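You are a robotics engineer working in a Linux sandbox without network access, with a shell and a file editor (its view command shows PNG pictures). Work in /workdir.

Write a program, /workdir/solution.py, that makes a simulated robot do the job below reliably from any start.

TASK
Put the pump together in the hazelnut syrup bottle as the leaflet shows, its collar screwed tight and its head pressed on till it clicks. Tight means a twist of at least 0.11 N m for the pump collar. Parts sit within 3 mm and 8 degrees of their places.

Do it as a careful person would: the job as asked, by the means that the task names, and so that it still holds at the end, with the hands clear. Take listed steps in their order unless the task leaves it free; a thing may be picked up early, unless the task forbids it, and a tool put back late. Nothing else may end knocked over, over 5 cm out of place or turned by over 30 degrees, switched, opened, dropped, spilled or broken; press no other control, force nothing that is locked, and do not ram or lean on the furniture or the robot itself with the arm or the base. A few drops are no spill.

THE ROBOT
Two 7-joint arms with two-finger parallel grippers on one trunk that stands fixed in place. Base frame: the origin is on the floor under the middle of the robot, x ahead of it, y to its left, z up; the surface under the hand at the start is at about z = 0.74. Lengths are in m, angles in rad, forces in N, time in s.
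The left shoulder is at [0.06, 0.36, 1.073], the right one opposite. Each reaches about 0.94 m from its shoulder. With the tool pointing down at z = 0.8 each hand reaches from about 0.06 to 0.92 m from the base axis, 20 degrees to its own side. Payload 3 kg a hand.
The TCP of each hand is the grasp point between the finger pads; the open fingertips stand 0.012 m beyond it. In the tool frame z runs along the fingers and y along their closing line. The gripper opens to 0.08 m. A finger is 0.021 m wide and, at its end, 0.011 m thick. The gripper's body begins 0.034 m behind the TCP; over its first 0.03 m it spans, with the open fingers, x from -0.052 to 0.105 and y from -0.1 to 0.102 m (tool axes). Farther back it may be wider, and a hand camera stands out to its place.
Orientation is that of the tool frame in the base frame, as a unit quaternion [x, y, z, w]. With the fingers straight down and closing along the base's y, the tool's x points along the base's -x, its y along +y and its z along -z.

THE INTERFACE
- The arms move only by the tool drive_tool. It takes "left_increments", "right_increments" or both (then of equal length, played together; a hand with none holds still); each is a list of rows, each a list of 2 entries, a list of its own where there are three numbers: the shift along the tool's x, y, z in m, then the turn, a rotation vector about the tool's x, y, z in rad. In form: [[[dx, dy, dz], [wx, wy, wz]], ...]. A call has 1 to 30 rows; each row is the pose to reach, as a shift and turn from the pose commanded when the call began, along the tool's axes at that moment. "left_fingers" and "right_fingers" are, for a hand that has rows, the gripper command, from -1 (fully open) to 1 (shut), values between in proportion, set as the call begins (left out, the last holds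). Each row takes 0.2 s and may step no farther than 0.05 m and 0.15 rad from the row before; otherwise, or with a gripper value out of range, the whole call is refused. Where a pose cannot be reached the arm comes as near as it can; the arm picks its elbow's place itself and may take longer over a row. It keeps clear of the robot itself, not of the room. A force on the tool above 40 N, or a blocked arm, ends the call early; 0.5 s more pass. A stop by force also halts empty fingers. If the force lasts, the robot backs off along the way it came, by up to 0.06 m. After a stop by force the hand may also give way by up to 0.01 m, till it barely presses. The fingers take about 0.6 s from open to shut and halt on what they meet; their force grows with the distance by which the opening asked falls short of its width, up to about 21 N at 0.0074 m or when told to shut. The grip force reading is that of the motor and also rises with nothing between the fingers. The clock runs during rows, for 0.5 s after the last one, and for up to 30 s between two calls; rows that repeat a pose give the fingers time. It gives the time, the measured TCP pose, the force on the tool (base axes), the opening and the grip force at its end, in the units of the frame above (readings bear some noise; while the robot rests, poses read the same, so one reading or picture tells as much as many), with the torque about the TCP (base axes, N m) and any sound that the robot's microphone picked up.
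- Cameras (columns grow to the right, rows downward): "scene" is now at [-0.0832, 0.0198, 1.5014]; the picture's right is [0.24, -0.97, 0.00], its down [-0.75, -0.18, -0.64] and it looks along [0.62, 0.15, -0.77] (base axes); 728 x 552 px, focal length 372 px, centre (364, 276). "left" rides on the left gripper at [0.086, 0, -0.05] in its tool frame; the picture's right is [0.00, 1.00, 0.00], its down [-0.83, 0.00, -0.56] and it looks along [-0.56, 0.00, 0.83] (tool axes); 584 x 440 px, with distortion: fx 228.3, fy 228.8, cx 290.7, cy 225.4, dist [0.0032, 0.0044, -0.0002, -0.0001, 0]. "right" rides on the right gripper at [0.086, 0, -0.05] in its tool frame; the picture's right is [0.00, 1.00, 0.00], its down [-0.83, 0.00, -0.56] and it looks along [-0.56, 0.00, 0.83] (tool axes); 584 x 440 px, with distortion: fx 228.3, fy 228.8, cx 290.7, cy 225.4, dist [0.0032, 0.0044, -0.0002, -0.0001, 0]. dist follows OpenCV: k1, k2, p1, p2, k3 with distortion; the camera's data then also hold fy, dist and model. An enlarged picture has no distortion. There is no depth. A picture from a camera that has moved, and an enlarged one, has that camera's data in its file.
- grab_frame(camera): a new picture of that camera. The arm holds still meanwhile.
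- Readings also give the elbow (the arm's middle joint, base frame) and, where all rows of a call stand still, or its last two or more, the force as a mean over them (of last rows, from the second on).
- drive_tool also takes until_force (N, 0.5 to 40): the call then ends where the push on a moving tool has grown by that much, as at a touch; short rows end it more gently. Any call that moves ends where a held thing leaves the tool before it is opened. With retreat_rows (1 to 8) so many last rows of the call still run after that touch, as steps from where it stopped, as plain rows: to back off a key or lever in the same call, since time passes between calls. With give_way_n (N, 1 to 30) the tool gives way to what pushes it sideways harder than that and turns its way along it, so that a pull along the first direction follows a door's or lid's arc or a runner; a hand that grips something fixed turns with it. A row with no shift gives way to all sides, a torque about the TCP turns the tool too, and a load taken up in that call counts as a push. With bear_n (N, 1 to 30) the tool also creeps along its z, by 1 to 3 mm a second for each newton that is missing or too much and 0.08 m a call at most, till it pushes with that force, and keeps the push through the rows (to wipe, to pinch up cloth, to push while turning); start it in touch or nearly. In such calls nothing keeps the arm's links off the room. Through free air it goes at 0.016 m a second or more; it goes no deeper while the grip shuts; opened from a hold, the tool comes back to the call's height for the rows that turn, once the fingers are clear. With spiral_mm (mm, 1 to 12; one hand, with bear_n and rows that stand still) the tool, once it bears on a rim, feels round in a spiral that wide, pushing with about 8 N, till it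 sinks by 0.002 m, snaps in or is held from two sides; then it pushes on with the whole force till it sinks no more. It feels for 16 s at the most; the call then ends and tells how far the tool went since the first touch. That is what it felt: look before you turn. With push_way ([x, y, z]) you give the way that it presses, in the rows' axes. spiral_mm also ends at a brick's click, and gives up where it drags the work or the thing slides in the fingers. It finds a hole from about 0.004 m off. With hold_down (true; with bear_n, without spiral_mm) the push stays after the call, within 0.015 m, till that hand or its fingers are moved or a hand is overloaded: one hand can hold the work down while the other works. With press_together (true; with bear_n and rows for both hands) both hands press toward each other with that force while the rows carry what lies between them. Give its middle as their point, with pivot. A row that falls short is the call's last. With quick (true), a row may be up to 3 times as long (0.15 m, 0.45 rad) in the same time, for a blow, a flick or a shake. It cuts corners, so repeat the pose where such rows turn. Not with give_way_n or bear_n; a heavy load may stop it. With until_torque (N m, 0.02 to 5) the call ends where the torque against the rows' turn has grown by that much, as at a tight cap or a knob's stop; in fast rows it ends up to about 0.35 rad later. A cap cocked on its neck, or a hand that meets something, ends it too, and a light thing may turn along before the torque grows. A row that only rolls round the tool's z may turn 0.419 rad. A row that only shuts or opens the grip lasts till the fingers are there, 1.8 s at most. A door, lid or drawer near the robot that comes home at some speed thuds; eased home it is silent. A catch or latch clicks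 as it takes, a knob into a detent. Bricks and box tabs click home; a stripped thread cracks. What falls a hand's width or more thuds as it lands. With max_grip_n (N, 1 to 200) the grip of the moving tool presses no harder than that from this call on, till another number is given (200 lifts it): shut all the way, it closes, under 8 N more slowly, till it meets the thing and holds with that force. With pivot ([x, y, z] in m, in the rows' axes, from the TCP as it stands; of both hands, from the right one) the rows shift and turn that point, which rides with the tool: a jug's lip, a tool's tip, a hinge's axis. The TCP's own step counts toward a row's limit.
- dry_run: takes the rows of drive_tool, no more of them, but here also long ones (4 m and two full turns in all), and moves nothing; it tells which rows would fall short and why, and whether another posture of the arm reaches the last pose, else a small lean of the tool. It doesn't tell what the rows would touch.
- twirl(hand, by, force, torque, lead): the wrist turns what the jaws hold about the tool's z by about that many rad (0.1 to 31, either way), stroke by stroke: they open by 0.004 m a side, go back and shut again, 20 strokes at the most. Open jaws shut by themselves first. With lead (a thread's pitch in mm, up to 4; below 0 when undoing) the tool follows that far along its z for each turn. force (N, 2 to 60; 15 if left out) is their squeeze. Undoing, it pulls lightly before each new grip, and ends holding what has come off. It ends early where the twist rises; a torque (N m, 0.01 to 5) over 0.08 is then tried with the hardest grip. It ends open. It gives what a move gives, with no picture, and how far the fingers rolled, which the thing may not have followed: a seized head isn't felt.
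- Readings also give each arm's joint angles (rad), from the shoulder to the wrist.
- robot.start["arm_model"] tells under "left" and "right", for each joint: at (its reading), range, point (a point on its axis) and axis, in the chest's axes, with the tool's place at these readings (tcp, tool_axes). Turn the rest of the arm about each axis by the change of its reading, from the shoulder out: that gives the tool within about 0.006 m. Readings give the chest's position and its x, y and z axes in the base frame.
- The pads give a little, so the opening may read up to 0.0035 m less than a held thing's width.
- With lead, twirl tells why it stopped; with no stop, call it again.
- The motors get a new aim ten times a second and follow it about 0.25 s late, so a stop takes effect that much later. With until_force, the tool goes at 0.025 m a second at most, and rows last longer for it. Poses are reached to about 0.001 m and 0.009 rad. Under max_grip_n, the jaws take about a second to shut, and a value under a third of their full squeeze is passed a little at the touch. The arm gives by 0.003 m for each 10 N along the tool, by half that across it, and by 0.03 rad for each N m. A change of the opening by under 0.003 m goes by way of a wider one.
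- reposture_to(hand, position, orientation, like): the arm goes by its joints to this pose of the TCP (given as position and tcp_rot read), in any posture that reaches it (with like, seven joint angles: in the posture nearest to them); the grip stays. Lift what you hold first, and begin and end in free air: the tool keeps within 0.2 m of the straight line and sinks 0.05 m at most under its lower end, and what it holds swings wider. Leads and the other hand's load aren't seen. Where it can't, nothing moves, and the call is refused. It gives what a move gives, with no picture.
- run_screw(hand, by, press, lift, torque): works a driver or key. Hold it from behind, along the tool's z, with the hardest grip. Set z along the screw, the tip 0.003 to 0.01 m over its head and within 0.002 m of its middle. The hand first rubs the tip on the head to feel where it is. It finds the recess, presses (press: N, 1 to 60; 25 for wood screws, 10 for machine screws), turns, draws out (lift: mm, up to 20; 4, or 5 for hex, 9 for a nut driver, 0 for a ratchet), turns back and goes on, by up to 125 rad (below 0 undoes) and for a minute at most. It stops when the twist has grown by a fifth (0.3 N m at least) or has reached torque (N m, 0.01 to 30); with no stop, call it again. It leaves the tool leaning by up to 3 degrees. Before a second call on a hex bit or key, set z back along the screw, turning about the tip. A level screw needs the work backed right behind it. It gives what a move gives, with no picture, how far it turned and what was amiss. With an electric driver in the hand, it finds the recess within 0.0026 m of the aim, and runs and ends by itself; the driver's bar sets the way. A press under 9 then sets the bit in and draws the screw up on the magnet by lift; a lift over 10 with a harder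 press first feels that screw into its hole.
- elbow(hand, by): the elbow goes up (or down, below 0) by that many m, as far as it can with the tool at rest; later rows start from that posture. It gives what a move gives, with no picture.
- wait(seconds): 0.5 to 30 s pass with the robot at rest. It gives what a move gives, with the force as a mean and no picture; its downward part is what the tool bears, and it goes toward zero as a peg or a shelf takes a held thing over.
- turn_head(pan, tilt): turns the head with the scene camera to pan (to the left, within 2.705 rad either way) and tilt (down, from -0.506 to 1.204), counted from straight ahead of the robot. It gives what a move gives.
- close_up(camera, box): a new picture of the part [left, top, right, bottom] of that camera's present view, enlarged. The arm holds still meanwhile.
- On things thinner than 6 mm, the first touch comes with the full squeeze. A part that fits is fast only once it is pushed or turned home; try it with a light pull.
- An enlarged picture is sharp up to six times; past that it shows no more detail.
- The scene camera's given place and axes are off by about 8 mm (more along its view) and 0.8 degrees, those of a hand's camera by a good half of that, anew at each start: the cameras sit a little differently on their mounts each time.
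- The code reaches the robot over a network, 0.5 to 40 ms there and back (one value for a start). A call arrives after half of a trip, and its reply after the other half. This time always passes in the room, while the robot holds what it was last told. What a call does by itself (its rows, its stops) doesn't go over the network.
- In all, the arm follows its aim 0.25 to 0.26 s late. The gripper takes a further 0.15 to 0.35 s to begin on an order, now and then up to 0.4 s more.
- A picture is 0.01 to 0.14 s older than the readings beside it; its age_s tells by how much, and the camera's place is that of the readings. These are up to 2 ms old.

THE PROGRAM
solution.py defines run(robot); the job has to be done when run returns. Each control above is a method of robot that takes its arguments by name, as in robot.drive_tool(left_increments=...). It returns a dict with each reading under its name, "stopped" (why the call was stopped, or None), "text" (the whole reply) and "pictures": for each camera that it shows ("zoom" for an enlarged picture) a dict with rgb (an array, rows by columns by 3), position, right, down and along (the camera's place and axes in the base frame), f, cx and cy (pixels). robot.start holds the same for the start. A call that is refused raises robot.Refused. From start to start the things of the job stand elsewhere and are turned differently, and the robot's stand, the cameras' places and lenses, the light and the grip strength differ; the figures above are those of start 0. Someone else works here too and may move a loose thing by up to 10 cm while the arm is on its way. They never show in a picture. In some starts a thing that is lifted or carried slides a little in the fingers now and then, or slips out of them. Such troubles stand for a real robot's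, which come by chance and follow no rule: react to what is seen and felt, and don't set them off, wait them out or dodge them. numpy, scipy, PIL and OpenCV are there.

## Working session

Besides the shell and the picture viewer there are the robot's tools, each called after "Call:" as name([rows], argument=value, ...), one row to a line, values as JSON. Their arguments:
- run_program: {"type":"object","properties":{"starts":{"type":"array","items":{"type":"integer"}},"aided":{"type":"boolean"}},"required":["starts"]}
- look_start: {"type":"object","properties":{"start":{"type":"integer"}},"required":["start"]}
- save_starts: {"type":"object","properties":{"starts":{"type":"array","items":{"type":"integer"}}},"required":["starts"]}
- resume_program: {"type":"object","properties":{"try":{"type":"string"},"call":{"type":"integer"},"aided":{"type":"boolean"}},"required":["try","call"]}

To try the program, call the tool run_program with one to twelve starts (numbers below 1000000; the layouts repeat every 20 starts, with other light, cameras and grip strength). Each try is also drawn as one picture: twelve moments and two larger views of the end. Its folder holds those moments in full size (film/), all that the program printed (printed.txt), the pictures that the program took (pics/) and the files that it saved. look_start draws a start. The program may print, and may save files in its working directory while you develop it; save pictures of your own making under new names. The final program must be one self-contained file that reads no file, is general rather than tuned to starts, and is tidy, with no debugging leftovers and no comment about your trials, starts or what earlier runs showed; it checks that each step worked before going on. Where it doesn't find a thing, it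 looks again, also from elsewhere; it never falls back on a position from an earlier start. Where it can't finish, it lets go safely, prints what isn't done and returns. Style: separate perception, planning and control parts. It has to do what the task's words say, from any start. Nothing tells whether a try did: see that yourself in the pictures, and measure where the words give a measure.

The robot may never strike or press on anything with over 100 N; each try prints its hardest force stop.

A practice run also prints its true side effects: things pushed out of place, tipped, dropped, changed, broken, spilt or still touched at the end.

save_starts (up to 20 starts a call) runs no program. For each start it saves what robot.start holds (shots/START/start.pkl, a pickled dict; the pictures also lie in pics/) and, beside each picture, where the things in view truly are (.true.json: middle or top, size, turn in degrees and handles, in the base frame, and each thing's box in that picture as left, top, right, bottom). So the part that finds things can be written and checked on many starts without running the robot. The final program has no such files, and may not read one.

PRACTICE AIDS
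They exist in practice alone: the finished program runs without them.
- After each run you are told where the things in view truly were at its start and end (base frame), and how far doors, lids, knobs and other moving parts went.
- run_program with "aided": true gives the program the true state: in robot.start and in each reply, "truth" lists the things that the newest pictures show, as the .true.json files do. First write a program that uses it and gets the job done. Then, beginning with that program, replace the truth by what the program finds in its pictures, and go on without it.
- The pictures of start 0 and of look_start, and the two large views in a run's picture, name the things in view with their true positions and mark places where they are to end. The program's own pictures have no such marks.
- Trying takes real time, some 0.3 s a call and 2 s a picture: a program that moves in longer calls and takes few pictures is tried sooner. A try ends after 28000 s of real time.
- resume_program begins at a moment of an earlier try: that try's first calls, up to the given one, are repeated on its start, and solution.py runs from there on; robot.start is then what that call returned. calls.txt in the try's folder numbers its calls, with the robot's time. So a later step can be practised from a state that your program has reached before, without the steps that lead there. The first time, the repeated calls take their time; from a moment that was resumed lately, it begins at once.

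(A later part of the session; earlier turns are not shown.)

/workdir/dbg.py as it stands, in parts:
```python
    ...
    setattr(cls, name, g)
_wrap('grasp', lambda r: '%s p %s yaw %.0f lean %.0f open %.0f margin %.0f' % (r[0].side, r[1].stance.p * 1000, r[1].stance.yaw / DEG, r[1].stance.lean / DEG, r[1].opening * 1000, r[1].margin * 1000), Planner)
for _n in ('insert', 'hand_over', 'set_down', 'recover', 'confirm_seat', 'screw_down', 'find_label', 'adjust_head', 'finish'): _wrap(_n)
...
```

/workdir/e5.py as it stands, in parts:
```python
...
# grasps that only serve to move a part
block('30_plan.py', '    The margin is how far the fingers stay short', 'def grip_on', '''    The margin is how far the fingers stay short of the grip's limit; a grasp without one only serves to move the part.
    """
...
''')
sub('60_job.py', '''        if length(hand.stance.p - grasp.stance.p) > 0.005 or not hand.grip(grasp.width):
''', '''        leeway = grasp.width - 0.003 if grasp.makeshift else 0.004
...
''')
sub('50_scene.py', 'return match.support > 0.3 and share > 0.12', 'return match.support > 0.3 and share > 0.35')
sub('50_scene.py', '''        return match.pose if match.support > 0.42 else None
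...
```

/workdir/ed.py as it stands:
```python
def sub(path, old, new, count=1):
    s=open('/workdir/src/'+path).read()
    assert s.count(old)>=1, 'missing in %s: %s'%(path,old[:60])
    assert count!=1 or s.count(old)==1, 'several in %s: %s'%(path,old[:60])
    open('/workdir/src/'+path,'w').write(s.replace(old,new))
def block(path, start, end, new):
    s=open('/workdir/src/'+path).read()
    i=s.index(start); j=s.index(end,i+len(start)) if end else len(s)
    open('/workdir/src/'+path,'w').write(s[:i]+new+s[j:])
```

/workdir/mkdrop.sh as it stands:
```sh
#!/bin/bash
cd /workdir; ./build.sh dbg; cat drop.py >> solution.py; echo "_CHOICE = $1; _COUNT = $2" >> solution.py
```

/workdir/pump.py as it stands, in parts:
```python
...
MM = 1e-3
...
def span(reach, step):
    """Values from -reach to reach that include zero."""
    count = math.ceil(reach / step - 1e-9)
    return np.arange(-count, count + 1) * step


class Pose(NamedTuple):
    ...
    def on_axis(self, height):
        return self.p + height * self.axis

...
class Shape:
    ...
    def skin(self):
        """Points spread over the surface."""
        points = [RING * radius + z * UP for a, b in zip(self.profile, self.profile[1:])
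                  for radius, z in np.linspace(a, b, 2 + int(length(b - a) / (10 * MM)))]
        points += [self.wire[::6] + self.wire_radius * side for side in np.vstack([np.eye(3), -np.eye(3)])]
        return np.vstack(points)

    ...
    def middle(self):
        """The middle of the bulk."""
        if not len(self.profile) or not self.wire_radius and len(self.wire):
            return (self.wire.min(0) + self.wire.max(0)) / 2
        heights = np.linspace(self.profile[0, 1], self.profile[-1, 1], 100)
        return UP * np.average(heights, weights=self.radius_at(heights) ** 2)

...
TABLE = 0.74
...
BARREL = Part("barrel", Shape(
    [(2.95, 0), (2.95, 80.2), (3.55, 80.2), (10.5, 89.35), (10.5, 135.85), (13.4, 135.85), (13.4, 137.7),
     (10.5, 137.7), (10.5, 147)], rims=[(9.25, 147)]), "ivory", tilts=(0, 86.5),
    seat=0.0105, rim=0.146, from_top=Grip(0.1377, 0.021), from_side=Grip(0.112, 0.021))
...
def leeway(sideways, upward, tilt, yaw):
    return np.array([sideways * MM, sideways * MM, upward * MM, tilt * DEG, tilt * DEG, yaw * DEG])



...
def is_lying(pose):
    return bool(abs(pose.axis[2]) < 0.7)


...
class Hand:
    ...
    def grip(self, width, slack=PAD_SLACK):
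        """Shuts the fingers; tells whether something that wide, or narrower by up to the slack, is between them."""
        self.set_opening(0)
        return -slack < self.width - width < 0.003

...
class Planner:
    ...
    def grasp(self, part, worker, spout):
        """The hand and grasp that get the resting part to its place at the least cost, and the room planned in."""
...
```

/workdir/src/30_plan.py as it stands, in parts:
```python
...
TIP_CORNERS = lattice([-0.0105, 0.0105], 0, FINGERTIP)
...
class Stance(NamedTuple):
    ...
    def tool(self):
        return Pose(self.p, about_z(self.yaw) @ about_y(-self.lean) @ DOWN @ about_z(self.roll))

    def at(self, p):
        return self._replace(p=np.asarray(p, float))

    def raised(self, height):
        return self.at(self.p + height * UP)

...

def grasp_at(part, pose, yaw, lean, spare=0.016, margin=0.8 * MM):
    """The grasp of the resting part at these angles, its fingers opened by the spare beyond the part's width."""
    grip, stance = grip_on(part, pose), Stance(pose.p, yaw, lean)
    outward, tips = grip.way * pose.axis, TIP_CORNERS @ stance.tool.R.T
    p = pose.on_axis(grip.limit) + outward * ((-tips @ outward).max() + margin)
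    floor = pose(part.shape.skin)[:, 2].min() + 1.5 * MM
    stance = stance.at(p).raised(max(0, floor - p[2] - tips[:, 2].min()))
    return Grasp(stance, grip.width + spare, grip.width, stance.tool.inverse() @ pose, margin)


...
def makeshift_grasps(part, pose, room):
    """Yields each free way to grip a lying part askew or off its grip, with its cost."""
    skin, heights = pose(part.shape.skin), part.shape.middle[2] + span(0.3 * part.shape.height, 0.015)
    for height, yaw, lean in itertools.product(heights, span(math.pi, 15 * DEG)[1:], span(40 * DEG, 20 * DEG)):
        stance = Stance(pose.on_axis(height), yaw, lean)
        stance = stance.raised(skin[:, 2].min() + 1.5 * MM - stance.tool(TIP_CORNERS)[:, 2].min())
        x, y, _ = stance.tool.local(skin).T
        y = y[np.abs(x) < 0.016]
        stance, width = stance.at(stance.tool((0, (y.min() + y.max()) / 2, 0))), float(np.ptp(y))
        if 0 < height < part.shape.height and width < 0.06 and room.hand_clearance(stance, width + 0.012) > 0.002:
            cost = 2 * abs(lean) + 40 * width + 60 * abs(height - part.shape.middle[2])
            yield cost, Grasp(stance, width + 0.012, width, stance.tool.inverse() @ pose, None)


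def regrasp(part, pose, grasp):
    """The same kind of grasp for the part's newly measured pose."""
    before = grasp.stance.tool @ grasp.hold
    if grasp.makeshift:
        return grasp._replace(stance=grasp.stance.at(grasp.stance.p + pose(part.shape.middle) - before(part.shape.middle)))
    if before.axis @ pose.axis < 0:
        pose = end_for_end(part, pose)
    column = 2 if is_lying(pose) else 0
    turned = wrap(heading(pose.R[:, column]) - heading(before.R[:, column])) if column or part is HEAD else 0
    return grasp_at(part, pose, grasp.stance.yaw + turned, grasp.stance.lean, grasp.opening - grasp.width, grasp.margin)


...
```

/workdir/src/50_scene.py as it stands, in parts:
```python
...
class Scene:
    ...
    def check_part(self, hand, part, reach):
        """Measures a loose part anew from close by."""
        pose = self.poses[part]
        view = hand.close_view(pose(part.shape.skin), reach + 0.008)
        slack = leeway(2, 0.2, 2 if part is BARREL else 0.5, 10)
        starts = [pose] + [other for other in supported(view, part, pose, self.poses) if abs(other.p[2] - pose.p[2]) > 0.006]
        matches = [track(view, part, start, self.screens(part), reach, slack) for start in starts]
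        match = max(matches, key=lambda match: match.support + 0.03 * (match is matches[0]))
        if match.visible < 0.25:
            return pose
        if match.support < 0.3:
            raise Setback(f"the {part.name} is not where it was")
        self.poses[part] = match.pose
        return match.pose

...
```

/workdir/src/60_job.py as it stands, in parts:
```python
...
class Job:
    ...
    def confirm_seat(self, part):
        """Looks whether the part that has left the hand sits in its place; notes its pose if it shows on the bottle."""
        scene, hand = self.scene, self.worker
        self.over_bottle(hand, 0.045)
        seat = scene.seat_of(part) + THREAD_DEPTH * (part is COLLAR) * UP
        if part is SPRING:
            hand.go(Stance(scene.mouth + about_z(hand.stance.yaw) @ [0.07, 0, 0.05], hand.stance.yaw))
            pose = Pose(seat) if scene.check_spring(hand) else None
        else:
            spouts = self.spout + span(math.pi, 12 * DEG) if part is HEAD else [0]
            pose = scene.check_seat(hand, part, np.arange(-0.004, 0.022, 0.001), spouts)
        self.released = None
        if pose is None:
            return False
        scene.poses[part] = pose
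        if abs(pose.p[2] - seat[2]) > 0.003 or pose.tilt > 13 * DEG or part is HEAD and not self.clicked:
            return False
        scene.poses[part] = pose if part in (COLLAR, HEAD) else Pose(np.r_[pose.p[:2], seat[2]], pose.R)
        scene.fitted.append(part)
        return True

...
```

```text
truly, at the end (base frame, m): hazelnut syrup bottle middle [0.375, -0.004, 0.812], turned -174.0 degrees; pump barrel middle [0.38, 0.187, 0.75], turned -132.0 degrees; pump spring middle [0.447, -0.188, 0.758], turned -150.0 degrees; pump plunger middle [0.397, -0.172, 0.767], turned -48.0 degrees; pump collar middle [0.417, 0.184, 0.756], turned 16.0 degrees; pump head middle [0.637, 0.001, 0.753], turned 134.0 degrees; bean funnel middle [0.48, 0.63, 0.873], turned -90.0 degrees; worn burr middle [0.41, 0.46, 0.752], turned -70.0 degrees; blue espresso cup middle [0.39, -0.69, 0.771], turned -85.0 degrees; green espresso cup middle [0.505, -0.685, 0.771], turned -110.0 degrees
                                                                                                                                                                                                                                                                                                                                                                                                                                                                                                                                                                                                                                                                                                                                                                                                                                                                                                                                                                                                                                                                                                                                                                                                                                                                                                                                                                                                                                                      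                                                                                                                                                                                                                                                                                                                                                                                                                                                                                                                                                                                                                                                                                                                                                                                                                                                                                                                                                                                                                                                                                                                                            .

start 70: the program ran to its end; ended at 211 s after 193 calls; force stops 0; side effects: none; picture: runs/030_start70/film.png
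truly, at the start (base frame, m): hazelnut syrup bottle middle [0.304, -0.064, 0.812], turned 19.0 degrees; pump barrel middle [0.505, 0.162, 0.825], turned -68.0 degrees; pump spring middle [0.288, 0.03, 0.758], turned 81.0 degrees; pump plunger middle [0.271, 0.133, 0.767], turned 67.0 degrees; pump collar middle [0.45, -0.139, 0.756], turned 122.0 degrees; pump head middle [0.372, 0.046, 0.753], turned 123.0 degrees; pump leaflet middle [0.779, -0.052, 0.873], turned -94.0 degrees; drying stand middle [0.534, 0.089, 0.773], turned -68.0 degrees; green espresso cup middle [0.455, -0.585, 0.771], turned -110.0 degrees; milk portion middle [0.55, -0.635, 0.753], turned -60.0 degrees
truly, at the end (base frame, m): hazelnut syrup bottle middle [0.304, -0.064, 0.812], turned 19.0 degrees; pump barrel middle [0.333, -0.019, 0.75], turned 93.0 degrees; pump spring middle [0.291, 0.049, 0.747], turned -99.0 degrees; pump plunger middle [0.271, 0.133, 0.767], turned 67.0 degrees; pump collar middle [0.45, -0.139, 0.756], turned 122.0 degrees; pump head middle [0.372, 0.046, 0.753], turned 123.0 degrees; bean funnel middle [0.43, 0.73, 0.873], turned -90.0 degrees; blue espresso cup middle [0.34, -0.59, 0.771], turned -85.0 degrees; green espresso cup middle [0.455, -0.585, 0.771], turned -110.0 degrees; worn burr middle [0.36, 0.56, 0.752], turned -70.0 degrees; red espresso cup middle [0.33, -0.7, 0.771], turned -78.0 degrees; yellow espresso cup middle [0.445, -0.695, 0.771], turned -65.0 degrees; scrap tray middle [0.51, 0.56, 0.754], turned -90.0 degrees; milk portion middle [0.55, -0.635, 0.753], turned -60.0 degrees
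                                                                                                                                                                                                                                                                                                                                                                                                                                                                                                                                                                                                                                                                                                                                                                                                                                                                                                                                                                                                                                                                                                                                                                                                                                                                                                                                                                                                                                                                                                                                                                                                                                                                                                                                                                                                                                                                                                                                                                                                                                                                                                                                                                                                                                                                                                                                                                                                                                                                                                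                                                                                                  .

start 71: the program ran to its end; ended at 634 s after 498 calls; force stops 0; side effects: none; picture: runs/030_start71/film.png
truly, at the start (base frame, m): hazelnut syrup bottle middle [0.409, -0.203, 0.812], turned 158.0 degrees; pump barrel middle [0.448, 0.037, 0.825], turned -76.0 degrees; pump spring middle [0.506, -0.151, 0.758], turned 138.0 degrees; pump plunger middle [0.56, -0.102, 0.767], turned -15.0 degrees; pump collar middle [0.49, 0.111, 0.756], turned -120.0 degrees; pump head middle [0.353, -0.047, 0.753], turned -50.0 degrees; pump leaflet middle [0.754, -0.017, 0.873], turned -80.0 degrees; drying stand middle [0.467, -0.039, 0.773], turned -76.0 degrees; green espresso cup middle [0.455, -0.735, 0.771], turned -110.0 degrees; blue espresso cup middle [0.34, -0.74, 0.771], turned -85.0 degrees
truly, at the end (base frame, m): hazelnut syrup bottle middle [0.409, -0.203, 0.812], turned 158.0 degrees; pump barrel middle [0.409, -0.203, 0.824], turned -76.0 degrees; pump plunger middle [0.671, -0.091, 0.765], turned -25.0 degrees; pump collar middle [0.49, 0.111, 0.756], turned -120.0 degrees; pump head middle [0.353, -0.047, 0.753], turned -50.0 degrees; bean funnel middle [0.43, 0.58, 0.873], turned -90.0 degrees; worn burr middle [0.36, 0.41, 0.752], turned -70.0 degrees; blue espresso cup middle [0.34, -0.74, 0.771], turned -85.0 degrees; green espresso cup middle [0.455, -0.735, 0.771], turned -110.0 degrees
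                                                                                                                                                                                                                                                                                                                                                                                                                                                                                                                                                                                                                                                                                                                                                                                                                                                                                                                                                                                                                                                                                                                                                                                                                                                                                                                                                                                                                                                                                                                                                                                                                                                                                                                                                                                                                                                                                                                                                                                                                                                                                                                                                                                                                                                                                                                                                                                                                                                                                                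                                                                                                  .

start 75: the program ran to its end; ended at 107 s after 94 calls; force stops 0; side effects: none; picture: runs/030_start75/film.png
truly, at the start (base frame, m): hazelnut syrup bottle middle [0.533, -0.1, 0.812], turned 147.0 degrees; pump barrel middle [0.635, 0.107, 0.825], turned -73.0 degrees; pump spring middle [0.429, -0.047, 0.758], turned 140.0 degrees; pump plunger middle [0.692, -0.018, 0.779], turned -28.0 degrees; pump collar middle [0.541, 0.205, 0.756], turned -11.0 degrees; pump head middle [0.391, 0.049, 0.753], turned -155.0 degrees; pump leaflet middle [0.878, -0.102, 0.873], turned -95.0 degrees; drying stand middle [0.658, 0.032, 0.773], turned -73.0 degrees; scrap tray middle [0.61, 0.51, 0.754], turned -90.0 degrees
truly, at the end (base frame, m): hazelnut syrup bottle middle [0.533, -0.1, 0.812], turned 147.0 degrees; pump barrel middle [0.59, -0.014, 0.75], turned -18.0 degrees; pump spring middle [0.429, -0.047, 0.758], turned 140.0 degrees; pump plunger middle [0.692, -0.018, 0.779], turned -28.0 degrees; pump collar middle [0.541, 0.205, 0.756], turned -11.0 degrees; pump head middle [0.391, 0.049, 0.753], turned -155.0 degrees; bean funnel middle [0.53, 0.68, 0.873], turned -90.0 degrees; blue espresso cup middle [0.44, -0.64, 0.771], turned -85.0 degrees; worn burr middle [0.46, 0.51, 0.752], turned -70.0 degrees; red espresso cup middle [0.43, -0.75, 0.771], turned -78.0 degrees; green espresso cup middle [0.555, -0.635, 0.771], turned -110.0 degrees
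                                                                                                                                                                                                                                                                                                                                                                                                                                                                                                                                                                                                                                                                                                                                                                                                                                                                                                                                                                                                                                                                                                                                                                                                                                                                                                                                                                                                                                                                                                                                                                                                                                                                                                                                                                                                                                                                                                                                                                                                                                                                                                                                                                                                                                                                                                                                                                                                                                                                                                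                                                                                                  .

start 79: the program ran to its end; ended at 232 s after 186 calls; force stops 0; side effects: none; picture: runs/030_start79/film.png
truly, at the start (base frame, m): hazelnut syrup bottle middle [0.4, -0.096, 0.812], turned 53.0 degrees; pump barrel middle [0.473, 0.219, 0.825], turned -92.0 degrees; pump spring middle [0.493, 0.124, 0.77], turned -134.0 degrees; pump plunger middle [0.504, 0.173, 0.779], turned 120.0 degrees; pump collar middle [0.547, -0.053, 0.756], turned -89.0 degrees; pump head middle [0.583, 0.231, 0.753], turned -85.0 degrees; drying stand middle [0.47, 0.141, 0.773], turned -92.0 degrees; pump leaflet middle [0.778, -0.013, 0.873], turned -76.0 degrees
truly, at the end (base frame, m): hazelnut syrup bottle middle [0.4, -0.096, 0.812], turned 53.0 degrees; pump barrel middle [0.401, -0.096, 0.824], turned -94.0 degrees; pump plunger middle [0.519, 0.117, 0.754], turned 97.0 degrees; pump collar middle [0.547, -0.053, 0.756], turned -89.0 degrees; pump head middle [0.583, 0.231, 0.753], turned -85.0 degrees; bean funnel middle [0.48, 0.68, 0.873], turned -90.0 degrees; blue espresso cup middle [0.39, -0.64, 0.771], turned -85.0 degrees; worn burr middle [0.41, 0.51, 0.752], turned -70.0 degrees; green espresso cup middle [0.505, -0.635, 0.771], turned -110.0 degrees; red espresso cup middle [0.38, -0.75, 0.771], turned -78.0 degrees
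                                                                                                                                                                                                                                                                                                                                                                                                                                                                                                                                                                                                                                                                                                                                                                                                                                                                                                                                                                                                                                                                                                                                                                                                                                                                                                                                                                                                                                                                                                                                                                                                                                                                                                                                                                                                                                                                                                                                                                                                                                                                                                                                                                                                                                                                                                                                                                                                                                                                                                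                                                                                                  .
```

```bash
cd /workdir; cat > fails.sh <<'EOF'
#!/bin/bash
cd /workdir; for d in runs/$1_*; do echo == $d; grep -E 'Could not|While|Not done|put together|Traceback|Error|set_down|hand_over' $d/printed.txt | cut -c1-125 | sed 's/Could not //; s/, screw the.*//' | uniq -c | sed 's/^ *//'; done
EOF
chmod +x fails.sh; ./fails.sh 030
```

```text
== runs/030_start60
1 put in the barrel yet: the left hand was stopped: stopped in row 3 (left hand): the held thing left the tool; the c
1 put in the spring yet: PRACTICE DROP spring
1 put in the plunger yet: the plunger is not in its place
1 press on the head yet: PRACTICE DROP head
1 The pump is put together.
== runs/030_start63
1 put in the barrel yet: PRACTICE DROP barrel
1 put in the barrel yet: there is no room for that grasp of the barrel
1 put in the spring yet: PRACTICE DROP spring
1 put in the plunger yet: PRACTICE DROP plunger
1 Traceback (most recent call last):
1 TypeError: unsupported operand type(s) for *: 'NoneType' and 'int'
1 Not done: put in the plunger, put on the collar
== runs/030_start66
1 put in the barrel yet: PRACTICE DROP barrel
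1 put in the spring yet: PRACTICE DROP spring
1 put on the collar yet: the collar is not where it was
1 put on the collar yet: PRACTICE DROP collar
1 The pump is put together.
== runs/030_start68
1 put in the barrel yet: PRACTICE DROP barrel
1 Traceback (most recent call last):
1 TypeError: unsupported operand type(s) for *: 'NoneType' and 'int'
1 Not done: put in the barrel, put in the spring, put in the plunger, put on the collar
== runs/030_start70
1 put in the barrel yet: PRACTICE DROP barrel
6 put in the barrel yet: no hand can grip the barrel where it is
1 Not done: put in the barrel, put in the spring, put in the plunger, put on the collar
== runs/030_start71
1 put in the spring yet: PRACTICE DROP spring
1 put in the plunger yet: PRACTICE DROP plunger
6 put in the plunger yet: found no plunger
1 Not done: put in the plunger, put on the collar
== runs/030_start72
1 put in the spring yet: PRACTICE DROP spring
1 put in the plunger yet: PRACTICE DROP plunger
1 put on the collar yet: PRACTICE DROP collar
1 The pump is put together.
== runs/030_start73
1 put in the barrel yet: PRACTICE DROP barrel
1 put in the barrel yet: there is no room for that grasp of the barrel
5 put in the barrel yet: no hand can grip the barrel where it is
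1 Not done: put in the barrel, put in the spring, put in the plunger, put on the collar
== runs/030_start75
1 put in the barrel yet: PRACTICE DROP barrel
1 Traceback (most recent call last):
1 TypeError: unsupported operand type(s) for *: 'NoneType' and 'int'
1 Not done: put in the barrel, put in the spring, put in the plunger, put on the collar
== runs/030_start79
1 put in the plunger yet: PRACTICE DROP plunger
1 Traceback (most recent call last):
1 TypeError: unsupported operand type(s) for *: 'NoneType' and 'int'
1 Not done: put in the plunger, put on the collar
```

```bash
cd /workdir; sed -i 's/r\[1\].margin \* 1000/(r[1].margin or -1) * 1000/' dbg.py; grep -A3 -m1 Traceback runs/030_start63/printed.txt | tail -1; grep -B2 TypeError runs/030_start63/printed.txt | cut -c1-120; echo; grep -B16 -A16 -m1 'plunger is not in its place' runs/030_start60/printed.txt | cut -c1-160; echo; grep -B7 -m1 'no room' runs/030_start73/printed.txt | cut -c1-160; grep -B5 -m1 'no room' runs/030_start63/printed.txt | cut -c1-160; echo; grep 'identify plunger' runs/030_start71/printed.txt | cut -c1-160 | tail -n +2 | head -8; grep -B4 -m1 'held thing' runs/030_start60/printed.txt | cut -c1-160
```

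```text
    ~~~~~~~~~~~~~^^
    _wrap('grasp', lambda r: '%s p %s yaw %.0f lean %.0f open %.0f margin %.0f' % (r[0].side, r[1].stance.p * 1000, r[1]
                                                                                                                        
TypeError: unsupported operand type(s) for *: 'NoneType' and 'int'

   coils 0.5763704
Done: put in the spring
  <state 228>
  [228 t=292 real=737] grasp ['plunger', 'left', '']
     -> left p [511.93   2.64 789.09] yaw -150 lean 15 open 26 margin 1
    [234] track plunger su 0.93 vi 1.00 moved [2.   0.41 0.12] err [-1.4  0.7  0.1] tilt 0.3/0 true [0.512, 0.003, 0.767]
    [237] track plunger su 0.91 vi 1.00 moved [-0.21 -0.08  0.28] err [-1.1  0.6  0.4] tilt 0.6/0 true [0.512, 0.003, 0.767]
  [248 t=319 real=767] insert ['left']
    [250] hold plunger su 0.88 vi 0.73 moved [-1.19 -0.07 -1.07] pitch -2.6 w 8.6 err [-1.2  0.3  1.6] tilt 2.9/1 true [0.439, -0.028, 0.953]
    [251] track bottle su 0.81 vi 0.78 moved [ 2.11  1.11 -0.03] err [-1.8  1.3  0.7] tilt 0.1/0 true [0.44, -0.026, 0.812] yaw -110.0 collar 
    [252] track barrel su 0.77 vi 0.54 moved [-2.81 -2.87  0.27] err [-1.2  1.5  0.3] tilt 0.4/0 true [0.44, -0.027, 0.824]
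      [259] stopped: stopped in row 8 (left hand): the force on the tool changed by as much as was asked; the c
   short 1.7713195847679497 [0.5 0.3 0.7]
  [262 t=333 real=790] confirm_seat ['plunger']
    [266] track bottle su 0.79 vi 0.77 moved [-0.    0.08  0.01] err [-1.8  1.3  0.8] tilt 0.1/0 true [0.44, -0.026, 0.812] yaw -110.0 collar 
    [267] track plunger su 0.96 vi 0.56 moved [1.8  1.36 5.73] err [-1.8  0.8  3.7] tilt 3.0/0 true [0.442, -0.027, 0.906]
Could not put in the plunger yet: the plunger is not in its place
  <state 267>
  [267 t=336 real=796] recover []
    [277] track drying stand su 0.81 vi 1.00 moved [-1.03  1.75  0.33] err [-1.6 -1.2  6.5] tilt 0.3/0 true [0.597, 0.233, 0.773]
    [278] track bottle su 0.72 vi 0.80 moved [-3.92  0.16  0.  ] err [-1.1  0.1  0.7] tilt 0.6/0 true [0.44, -0.026, 0.812] yaw -110.0 collar 
    [279] track head su 0.77 vi 1.00 moved [-0.67 -0.19 -0.09] err [-0.3 -0.5 -0.5] tilt 0.3/0 true [0.711, 0.25, 0.753] dyaw 1.2
    [280] track collar su 0.90 vi 1.00 moved [-0.3   0.03 -0.04] err [-1.1  0.1  0.6] tilt 0.3/0 true [0.439, 0.089, 0.756]
    [281] track plunger su 0.96 vi 0.55 moved [-4.16  2.2  -0.12] err [-3.2  1.9  3.6] tilt 0.6/0 true [0.442, -0.027, 0.906]
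  <state 281>
  [281 t=349 real=823] grasp ['plunger', 'left', '']
     -> left p [444.6  -25.7  929.82] yaw 0 lean 0 open 26 margin 1
    [287] track plunger su 1.00 vi 0.55 moved [-4.96  0.14 -0.27] err [-3.  -0.3  3.4] tilt 2.2/0 true [0.442, -0.027, 0.906]
    [287] track plunger su 0.51 vi 0.54 moved [ 4.37 -6.77 -0.03] err [ 102.6   -5.8 -138.7] tilt 2.1/0 true [0.442, -0.027, 0.906]
    [290] track plunger su 1.00 vi 0.54 moved [ 0.03 -0.17 -0.27] err [-3.1 -0.5  3.2] tilt 2.0/0 true [0.442, -0.027, 0.906]
    [290] track plunger su 0.00 vi 0.22 moved [-2.8  3.2  0. ] err [  89.7    9.3 -138.8] tilt 2.2/0 true [0.442, -0.027, 0.906]
  [301 t=373 real=857] insert ['left']
    [303] hold plunger su 0.96 vi 0.73 moved [-3.16  0.17  2.62] pitch -0.9 w 9.1 err [0.4 0.4 1.2] tilt 1.0/1 true [0.444, -0.026, 0.953]

    [87] track collar su 0.84 vi 0.97 moved [-0.23 -0.07 -0.03] err [-0.6  0.3  0.4] tilt 0.2/0 true [0.417, 0.184, 0.756]
    [88] track plunger su 0.92 vi 1.00 moved [ 1.02 -0.54 -0.  ] err [ 0.2 -0.5  0. ] tilt 0.1/0 true [0.397, -0.172, 0.767]
    [89] track spring su 0.55 vi 1.00 moved [-0.95  0.8  -0.01] err [-0.5  0.8 -0. ] tilt 0.6/0 true [0.447, -0.188, 0.758]
  <state 89>
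  [89 t=77 real=252] grasp ['barrel', 'left', '']
     -> left p [345.07 219.43 755.18] yaw -43 lean -10 open 37 margin 1
    [95] track barrel su 0.66 vi 1.00 moved [ 0.59 -0.72  5.94] err [ 1.4 -0.2  1.5] tilt 89.5/86 true [0.38, 0.187, 0.75]
Could not put in the barrel yet: there is no room for that grasp of the barrel
    [91] track spring su 0.52 vi 1.00 moved [-0.12  0.5  -0.02] err [ 0.5  0.2 -0. ] tilt 0.3/0 true [0.339, -0.033, 0.758]
  <state 91>
  [91 t=77 real=269] grasp ['barrel', 'left', '']
     -> left p [496.34 -61.29 755.16] yaw -77 lean 10 open 37 margin 1
    [97] track barrel su 0.49 vi 0.86 moved [-5.26  2.93  5.19] err [ 8.2  1.2 -2.6] tilt 89.1/91 true [0.48, -0.003, 0.754]
Could not put in the barrel yet: there is no room for that grasp of the barrel

    [266] identify plunger near [ 660. -100.] credit 0.42 err [ 11.7   0.7 -18.2] tilt 94.2/38 true [0.671, -0.091, 0.765]
    [268] identify plunger near [660. -90.] credit 0.36 err [-18.   -8.7 -18.2] tilt 94.3/38 true [0.671, -0.091, 0.765]
    [278] identify plunger near [650. -85.] credit 0.32 err [ 12.6 -10.3 -18.2] tilt 94.3/38 true [0.671, -0.091, 0.765]
    [284] identify plunger near [ 660. -100.] credit 0.39 err [  8.4  -6.5 -18.2] tilt 94.3/38 true [0.671, -0.091, 0.765]
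    [286] identify plunger near [660. -90.] credit 0.36 err [-19.9  -0.4 -18.2] tilt 94.6/38 true [0.671, -0.091, 0.765]
    [306] identify plunger near [ 660. -100.] credit 0.42 err [ 11.7   0.7 -18.2] tilt 94.3/38 true [0.671, -0.091, 0.765]
    [308] identify plunger near [660. -90.] credit 0.35 err [-17.7  -8.6 -18.2] tilt 94.3/38 true [0.671, -0.091, 0.765]
    [314] identify plunger near [ 650. -100.] credit 0.35 err [ 10.8  -0.5 -18.2] tilt 94.2/38 true [0.671, -0.091, 0.765]
     -> left p [570.83 305.82 902.68] yaw 0 lean 0 open 37 margin 1
    [65] track barrel su 0.75 vi 0.84 moved [ 0.17  1.02 -0.05] err [-0.8 -0.1  0.5] tilt 1.3/0 true [0.571, 0.306, 0.825]
    [68] track barrel su 0.80 vi 0.84 moved [ 0.08  0.15 -0.11] err [-0.9 -0.   0.4] tilt 1.1/0 true [0.571, 0.306, 0.825]
  [79 t=116 real=340] insert ['left']
      [80] stopped: stopped in row 3 (left hand): the held thing left the tool; the commanded pose is now the 
```

View /workdir/runs/030_start71/film.png

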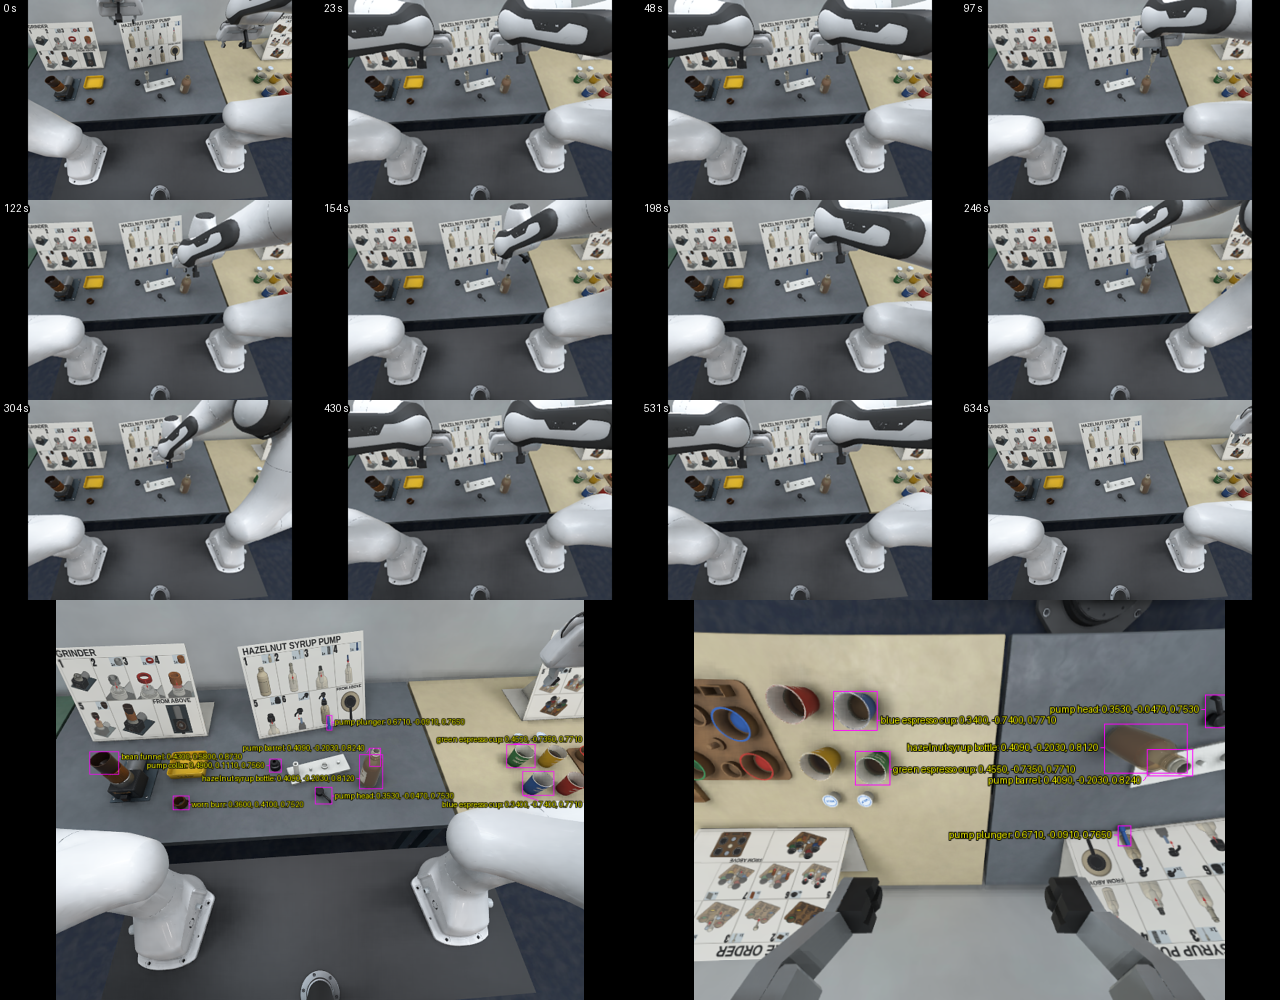

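```bash
cd /workdir; cat > e6.py <<'EOF'
from ed import *
sub('30_plan.py', '''    p = pose.on_axis(grip.limit) + outward * ((-tips @ outward).max() + margin)
    floor = pose(part.shape.skin)[:, 2].min() + 1.5 * MM
    stance = stance.at(p).raised(max(0, floor - p[2] - tips[:, 2].min()))
''', '''    stance = stance.at(pose.on_axis(grip.limit) + outward * ((-tips @ outward).max() + margin))
    stance = stance.raised(max(0, -tip_room(stance, part, pose)))
''')
sub('30_plan.py', '''def grasp_at(''', '''def tip_room(stance, part, pose):
    """How far the fingertips may still sink toward what the part rests on."""
    return stance.tool(TIP_CORNERS)[:, 2].min() - max(TABLE, pose(part.shape.skin)[:, 2].min()) - 1.5 * MM


def grasp_at(''')
sub('30_plan.py', '''    skin, heights = pose(part.shape.skin), part.shape.middle[2] + span(0.3 * part.shape.height, 0.015)
''', '''    skin, heights = pose(part.shape.skin), np.linspace(0.009, part.shape.height - 0.009, int(part.shape.height / 0.011))
''')
sub('30_plan.py', '''        stance = stance.raised(skin[:, 2].min() + 1.5 * MM - stance.tool(TIP_CORNERS)[:, 2].min())
''', '''        stance = stance.raised(-tip_room(stance, part, pose))
''')
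sub('30_plan.py', 'if 0 < height < part.shape.height and width < 0.06 and', 'if width < 0.06 and')
sub('30_plan.py', '''        return grasp._replace(stance=grasp.stance.at(grasp.stance.p + pose(part.shape.middle) - before(part.shape.middle)))
''', '''        shift = (pose(part.shape.middle) - before(part.shape.middle)) * [1, 1, 0]
        return grasp._replace(stance=grasp.stance.at(grasp.stance.p + shift))
''')
sub('50_scene.py', "slack = leeway(2, 0.2, 2 if part is BARREL else 0.5, 10)", "slack = leeway(2, 0.2, 2 if part is BARREL and not is_lying(pose) else 0.5, 10)")
sub('60_job.py', 'abs(pose.p[2] - seat[2]) > 0.003', 'abs(pose.p[2] - seat[2]) > 0.006')
EOF
python3 e6.py; ./mkdrop.sh "['barrel', 'spring', 'plunger', 'collar', 'head']" 3; timeout 200 python3 t32.py 1 15 | grep -v 'ok +0.0'
```

```text
20 plunger 94.3 d 0.055 NONE [(0.055, 'bottle'), (0.117, 'collar')] standgap 0.146 2s
23 barrel 86.5 d 0.049 makeshift w49 6s
36 plunger 94.3 d 0.052 NONE [(0.052, 'bottle'), (0.104, 'collar')] standgap 0.090 3s
25 collar 90 d 0.067 NONE [(0.067, 'bottle'), (0.183, 'drying stand')] standgap 0.133 1s
26 head -90 d 0.093 makeshift w33 3s
27 head 180 d 0.046 NONE [(0.046, 'bottle'), (0.236, 'leaflet')] standgap 0.094 2s
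```

Call:
run_program(starts=[63,68,73,75,79,70], aided=true)

```text
start 63: the program ran to its end; ended at 759 s after 576 calls; force stops 0; side effects: none; picture: runs/031_start63/film.png
truly, at the start (base frame, m): hazelnut syrup bottle middle [0.504, -0.141, 0.812], turned 47.0 degrees; pump barrel middle [0.449, 0.127, 0.825], turned -101.0 degrees; pump spring middle [0.339, -0.033, 0.758], turned 17.0 degrees; pump plunger middle [0.333, -0.139, 0.767], turned 126.0 degrees; pump collar middle [0.531, 0.092, 0.756], turned -128.0 degrees; pump head middle [0.558, -0.013, 0.753], turned 125.0 degrees; pump leaflet middle [0.726, -0.165, 0.873], turned -88.0 degrees; green espresso cup middle [0.455, -0.685, 0.771], turned -110.0 degrees; drying stand middle [0.435, 0.051, 0.773], turned -101.0 degrees
truly, at the end (base frame, m): hazelnut syrup bottle middle [0.499, -0.144, 0.812], turned 49.0 degrees; pump barrel middle [0.499, -0.144, 0.824], turned -101.0 degrees; pump plunger middle [0.499, -0.144, 0.906], turned 137.0 degrees; pump collar middle [0.499, -0.144, 0.888], turned -116.0 degrees; pump head middle [0.513, -0.157, 0.933], turned 48.0 degrees; bean funnel middle [0.43, 0.63, 0.873], turned -90.0 degrees; worn burr middle [0.36, 0.46, 0.752], turned -70.0 degrees; blue espresso cup middle [0.34, -0.69, 0.771], turned -85.0 degrees; green espresso cup middle [0.455, -0.685, 0.771], turned -110.0 degrees; scrap tray middle [0.51, 0.46, 0.754], turned -90.0 degrees
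                                                                                                                                                                                                                                                                                                                                                                                                                                                                                                                                                                                                                                                                                                                                                                                                                                                                                                                                                                                                                                                                                                                                                                                                                                                                                                                                                                                                                                                                                                                                                                                                                                                                                                                                                                                                                                                                                                                                                                                                                                                                                                                                                                                                                                                                                                                                                                                                                                                                                                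                                                                                                  .

start 68: the program ran to its end; ended at 202 s after 199 calls; force stops 0; side effects: none; picture: runs/031_start68/film.png
truly, at the start (base frame, m): hazelnut syrup bottle middle [0.531, -0.113, 0.812], turned -32.0 degrees; pump barrel middle [0.588, 0.153, 0.825], turned -98.0 degrees; pump spring middle [0.624, 0.231, 0.758], turned -178.0 degrees; pump plunger middle [0.41, 0.067, 0.767], turned 11.0 degrees; pump collar middle [0.398, 0.248, 0.756], turned -177.0 degrees; pump head middle [0.422, 0.142, 0.753], turned -40.0 degrees; worn burr middle [0.46, 0.51, 0.752], turned -70.0 degrees; scrap tray middle [0.61, 0.51, 0.754], turned -90.0 degrees; drying stand middle [0.577, 0.075, 0.773], turned -98.0 degrees; bean funnel middle [0.53, 0.68, 0.873], turned -90.0 degrees
truly, at the end (base frame, m): hazelnut syrup bottle middle [0.531, -0.113, 0.812], turned -32.0 degrees; pump barrel middle [0.558, 0.014, 0.763], turned 66.0 degrees; pump spring middle [0.624, 0.231, 0.758], turned -178.0 degrees; pump plunger middle [0.41, 0.067, 0.767], turned 11.0 degrees; pump collar middle [0.398, 0.248, 0.756], turned -177.0 degrees; pump head middle [0.422, 0.142, 0.753], turned -40.0 degrees; bean funnel middle [0.53, 0.68, 0.873], turned -90.0 degrees; blue espresso cup middle [0.44, -0.64, 0.771], turned -85.0 degrees; worn burr middle [0.46, 0.51, 0.752], turned -70.0 degrees; red espresso cup middle [0.43, -0.75, 0.771], turned -78.0 degrees; green espresso cup middle [0.555, -0.635, 0.771], turned -110.0 degrees
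                                                                                                                                                                                                                                                                                                                                                                                                                                                                                                                                                                                                                                                                                                                                                                                                                                                                                                                                                                                                                                                                                                                                                                                                                                                                                                                                                                                                                                                                                                                                                                                                                                                                                                                                                                                                                                                                                                                                                                                                                                                                                                                                                                                                                                                                                                                                                                                                                                                                                                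                                                                                                  .

start 73: the program ran to its end; ended at 382 s after 306 calls; force stops 0; side effects: none; picture: runs/031_start73/film.png
truly, at the start (base frame, m): hazelnut syrup bottle middle [0.375, -0.004, 0.812], turned -174.0 degrees; pump barrel middle [0.486, 0.094, 0.825], turned -88.0 degrees; pump spring middle [0.447, -0.188, 0.758], turned -150.0 degrees; pump plunger middle [0.397, -0.172, 0.767], turned -48.0 degrees; pump collar middle [0.417, 0.184, 0.756], turned 16.0 degrees; pump head middle [0.637, 0.001, 0.753], turned 134.0 degrees; drying stand middle [0.489, 0.016, 0.773], turned -88.0 degrees; worn burr middle [0.41, 0.46, 0.752], turned -70.0 degrees; scrap tray middle [0.56, 0.46, 0.754], turned -90.0 degrees; pump leaflet middle [0.787, 0.012, 0.873], turned -90.0 degrees
truly, at the end (base frame, m): hazelnut syrup bottle middle [0.375, -0.004, 0.812], turned -174.0 degrees; pump barrel middle [0.36, 0.096, 0.749], turned -90.0 degrees; pump spring middle [0.447, -0.188, 0.758], turned -150.0 degrees; pump plunger middle [0.397, -0.172, 0.767], turned -48.0 degrees; pump collar middle [0.417, 0.184, 0.756], turned 16.0 degrees; pump head middle [0.637, 0.001, 0.753], turned 134.0 degrees; bean funnel middle [0.48, 0.63, 0.873], turned -90.0 degrees; worn burr middle [0.41, 0.46, 0.752], turned -70.0 degrees; blue espresso cup middle [0.39, -0.69, 0.771], turned -85.0 degrees; green espresso cup middle [0.505, -0.685, 0.771], turned -110.0 degrees
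                                                                                                                                                                                                                                                                                                                                                                                                                                                                                                                                                                                                                                                                                                                                                                                                                                                                                                                                                                                                                                                                                                                                                                                                                                                                                                                                                                                                                                                                                                                                                                                                                                                                                                                                                                                                                                                                                                                                                                                                                                                                                                                                                                                                                                                                                                                                                                                                                                                                                                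                                                                                                  .

start 75: the program ran to its end; ended at 715 s after 546 calls; force stops 0; side effects: none; picture: runs/031_start75/film.png
truly, at the start (base frame, m): hazelnut syrup bottle middle [0.533, -0.1, 0.812], turned 147.0 degrees; pump barrel middle [0.635, 0.107, 0.825], turned -73.0 degrees; pump spring middle [0.429, -0.047, 0.758], turned 140.0 degrees; pump plunger middle [0.692, -0.018, 0.779], turned -28.0 degrees; pump collar middle [0.541, 0.205, 0.756], turned -11.0 degrees; pump head middle [0.391, 0.049, 0.753], turned -155.0 degrees; pump leaflet middle [0.878, -0.102, 0.873], turned -95.0 degrees; drying stand middle [0.658, 0.032, 0.773], turned -73.0 degrees; scrap tray middle [0.61, 0.51, 0.754], turned -90.0 degrees
truly, at the end (base frame, m): hazelnut syrup bottle middle [0.533, -0.1, 0.812], turned 146.0 degrees; pump barrel middle [0.533, -0.1, 0.824], turned -66.0 degrees; pump plunger middle [0.533, -0.101, 0.906], turned -35.0 degrees; pump collar middle [0.533, -0.1, 0.887], turned -8.0 degrees; pump head middle [0.544, -0.085, 0.933], turned 144.0 degrees; bean funnel middle [0.53, 0.68, 0.873], turned -90.0 degrees; blue espresso cup middle [0.44, -0.64, 0.771], turned -85.0 degrees; worn burr middle [0.46, 0.51, 0.752], turned -70.0 degrees; green espresso cup middle [0.555, -0.635, 0.771], turned -110.0 degrees; red espresso cup middle [0.43, -0.75, 0.771], turned -78.0 degrees
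                                                                                                                                                                                                                                                                                                                                                                                                                                                                                                                                                                                                                                                                                                                                                                                                                                                                                                                                                                                                                                                                                                                                                                                                                                                                                                                                                                                                                                                                                                                                                                                                                                                                                                                                                                                                                                                                                                                                                                                                                                                                                                                                                                                                                                                                                                                                                                                                                                                                                                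                                                                                                  .

start 79: the program ran to its end; ended at 684 s after 511 calls; force stops 0; side effects: none; picture: runs/031_start79/film.png
truly, at the start (base frame, m): hazelnut syrup bottle middle [0.4, -0.096, 0.812], turned 53.0 degrees; pump barrel middle [0.473, 0.219, 0.825], turned -92.0 degrees; pump spring middle [0.493, 0.124, 0.77], turned -134.0 degrees; pump plunger middle [0.504, 0.173, 0.779], turned 120.0 degrees; pump collar middle [0.547, -0.053, 0.756], turned -89.0 degrees; pump head middle [0.583, 0.231, 0.753], turned -85.0 degrees; drying stand middle [0.47, 0.141, 0.773], turned -92.0 degrees; pump leaflet middle [0.778, -0.013, 0.873], turned -76.0 degrees
truly, at the end (base frame, m): hazelnut syrup bottle middle [0.399, -0.094, 0.812], turned 63.0 degrees; pump barrel middle [0.399, -0.094, 0.824], turned -86.0 degrees; pump plunger middle [0.399, -0.094, 0.906], turned 126.0 degrees; pump collar middle [0.399, -0.094, 0.887], turned -90.0 degrees; pump head middle [0.417, -0.103, 0.933], turned 65.0 degrees; bean funnel middle [0.48, 0.68, 0.873], turned -90.0 degrees; blue espresso cup middle [0.39, -0.64, 0.771], turned -85.0 degrees; worn burr middle [0.41, 0.51, 0.752], turned -70.0 degrees; green espresso cup middle [0.505, -0.635, 0.771], turned -110.0 degrees; red espresso cup middle [0.38, -0.75, 0.771], turned -78.0 degrees
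                                                                                                                                                                                                                                                                                                                                                                                                                                                                                                                                                                                                                                                                                                                                                                                                                                                                                                                                                                                                                                                                                                                                                                                                                                                                                                                                                                                                                                                                                                                                                                                                                                                                                                                                                                                                                                                                                                                                                                                                                                                                                                                                                                                                                                                                                                                                                                                                                                                                                                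                                                                                                  .

start 70: the program ran to its end; ended at 1041 s after 716 calls; force stops 0; side effects: none; picture: runs/031_start70/film.png
truly, at the start (base frame, m): hazelnut syrup bottle middle [0.304, -0.064, 0.812], turned 19.0 degrees; pump barrel middle [0.505, 0.162, 0.825], turned -68.0 degrees; pump spring middle [0.288, 0.03, 0.758], turned 81.0 degrees; pump plunger middle [0.271, 0.133, 0.767], turned 67.0 degrees; pump collar middle [0.45, -0.139, 0.756], turned 122.0 degrees; pump head middle [0.372, 0.046, 0.753], turned 123.0 degrees; pump leaflet middle [0.779, -0.052, 0.873], turned -94.0 degrees; drying stand middle [0.534, 0.089, 0.773], turned -68.0 degrees; green espresso cup middle [0.455, -0.585, 0.771], turned -110.0 degrees; milk portion middle [0.55, -0.635, 0.753], turned -60.0 degrees
truly, at the end (base frame, m): hazelnut syrup bottle middle [0.299, -0.068, 0.812], turned 25.0 degrees; pump barrel middle [0.3, -0.068, 0.824], turned 114.0 degrees; pump plunger middle [0.3, -0.068, 0.906], turned 161.0 degrees; pump collar middle [0.299, -0.068, 0.888], turned 131.0 degrees; pump head middle [0.309, -0.086, 0.933], turned 26.0 degrees; bean funnel middle [0.43, 0.73, 0.873], turned -90.0 degrees; blue espresso cup middle [0.34, -0.59, 0.771], turned -85.0 degrees; green espresso cup middle [0.455, -0.585, 0.771], turned -110.0 degrees; worn burr middle [0.36, 0.56, 0.752], turned -70.0 degrees; red espresso cup middle [0.33, -0.7, 0.771], turned -78.0 degrees; yellow espresso cup middle [0.445, -0.695, 0.771], turned -65.0 degrees; scrap tray middle [0.51, 0.56, 0.754], turned -90.0 degrees; milk portion middle [0.55, -0.635, 0.753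], turned -60.0 degrees
                                                                                                                                                                                                                                                                                                                                                                                                                                                                                                                                                                                                                                                                                                                                                                                                                                                                                                                                                                                                                                                                                                                                                                                                                                                                                                                                                                                                                                                                                                                                                                                                                                                                                                                                                                                                                                                                                                                                                                                                                                                                                                                                                                                                                                                                                                                                                                                                                                                                        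                                                                                                                          .
```

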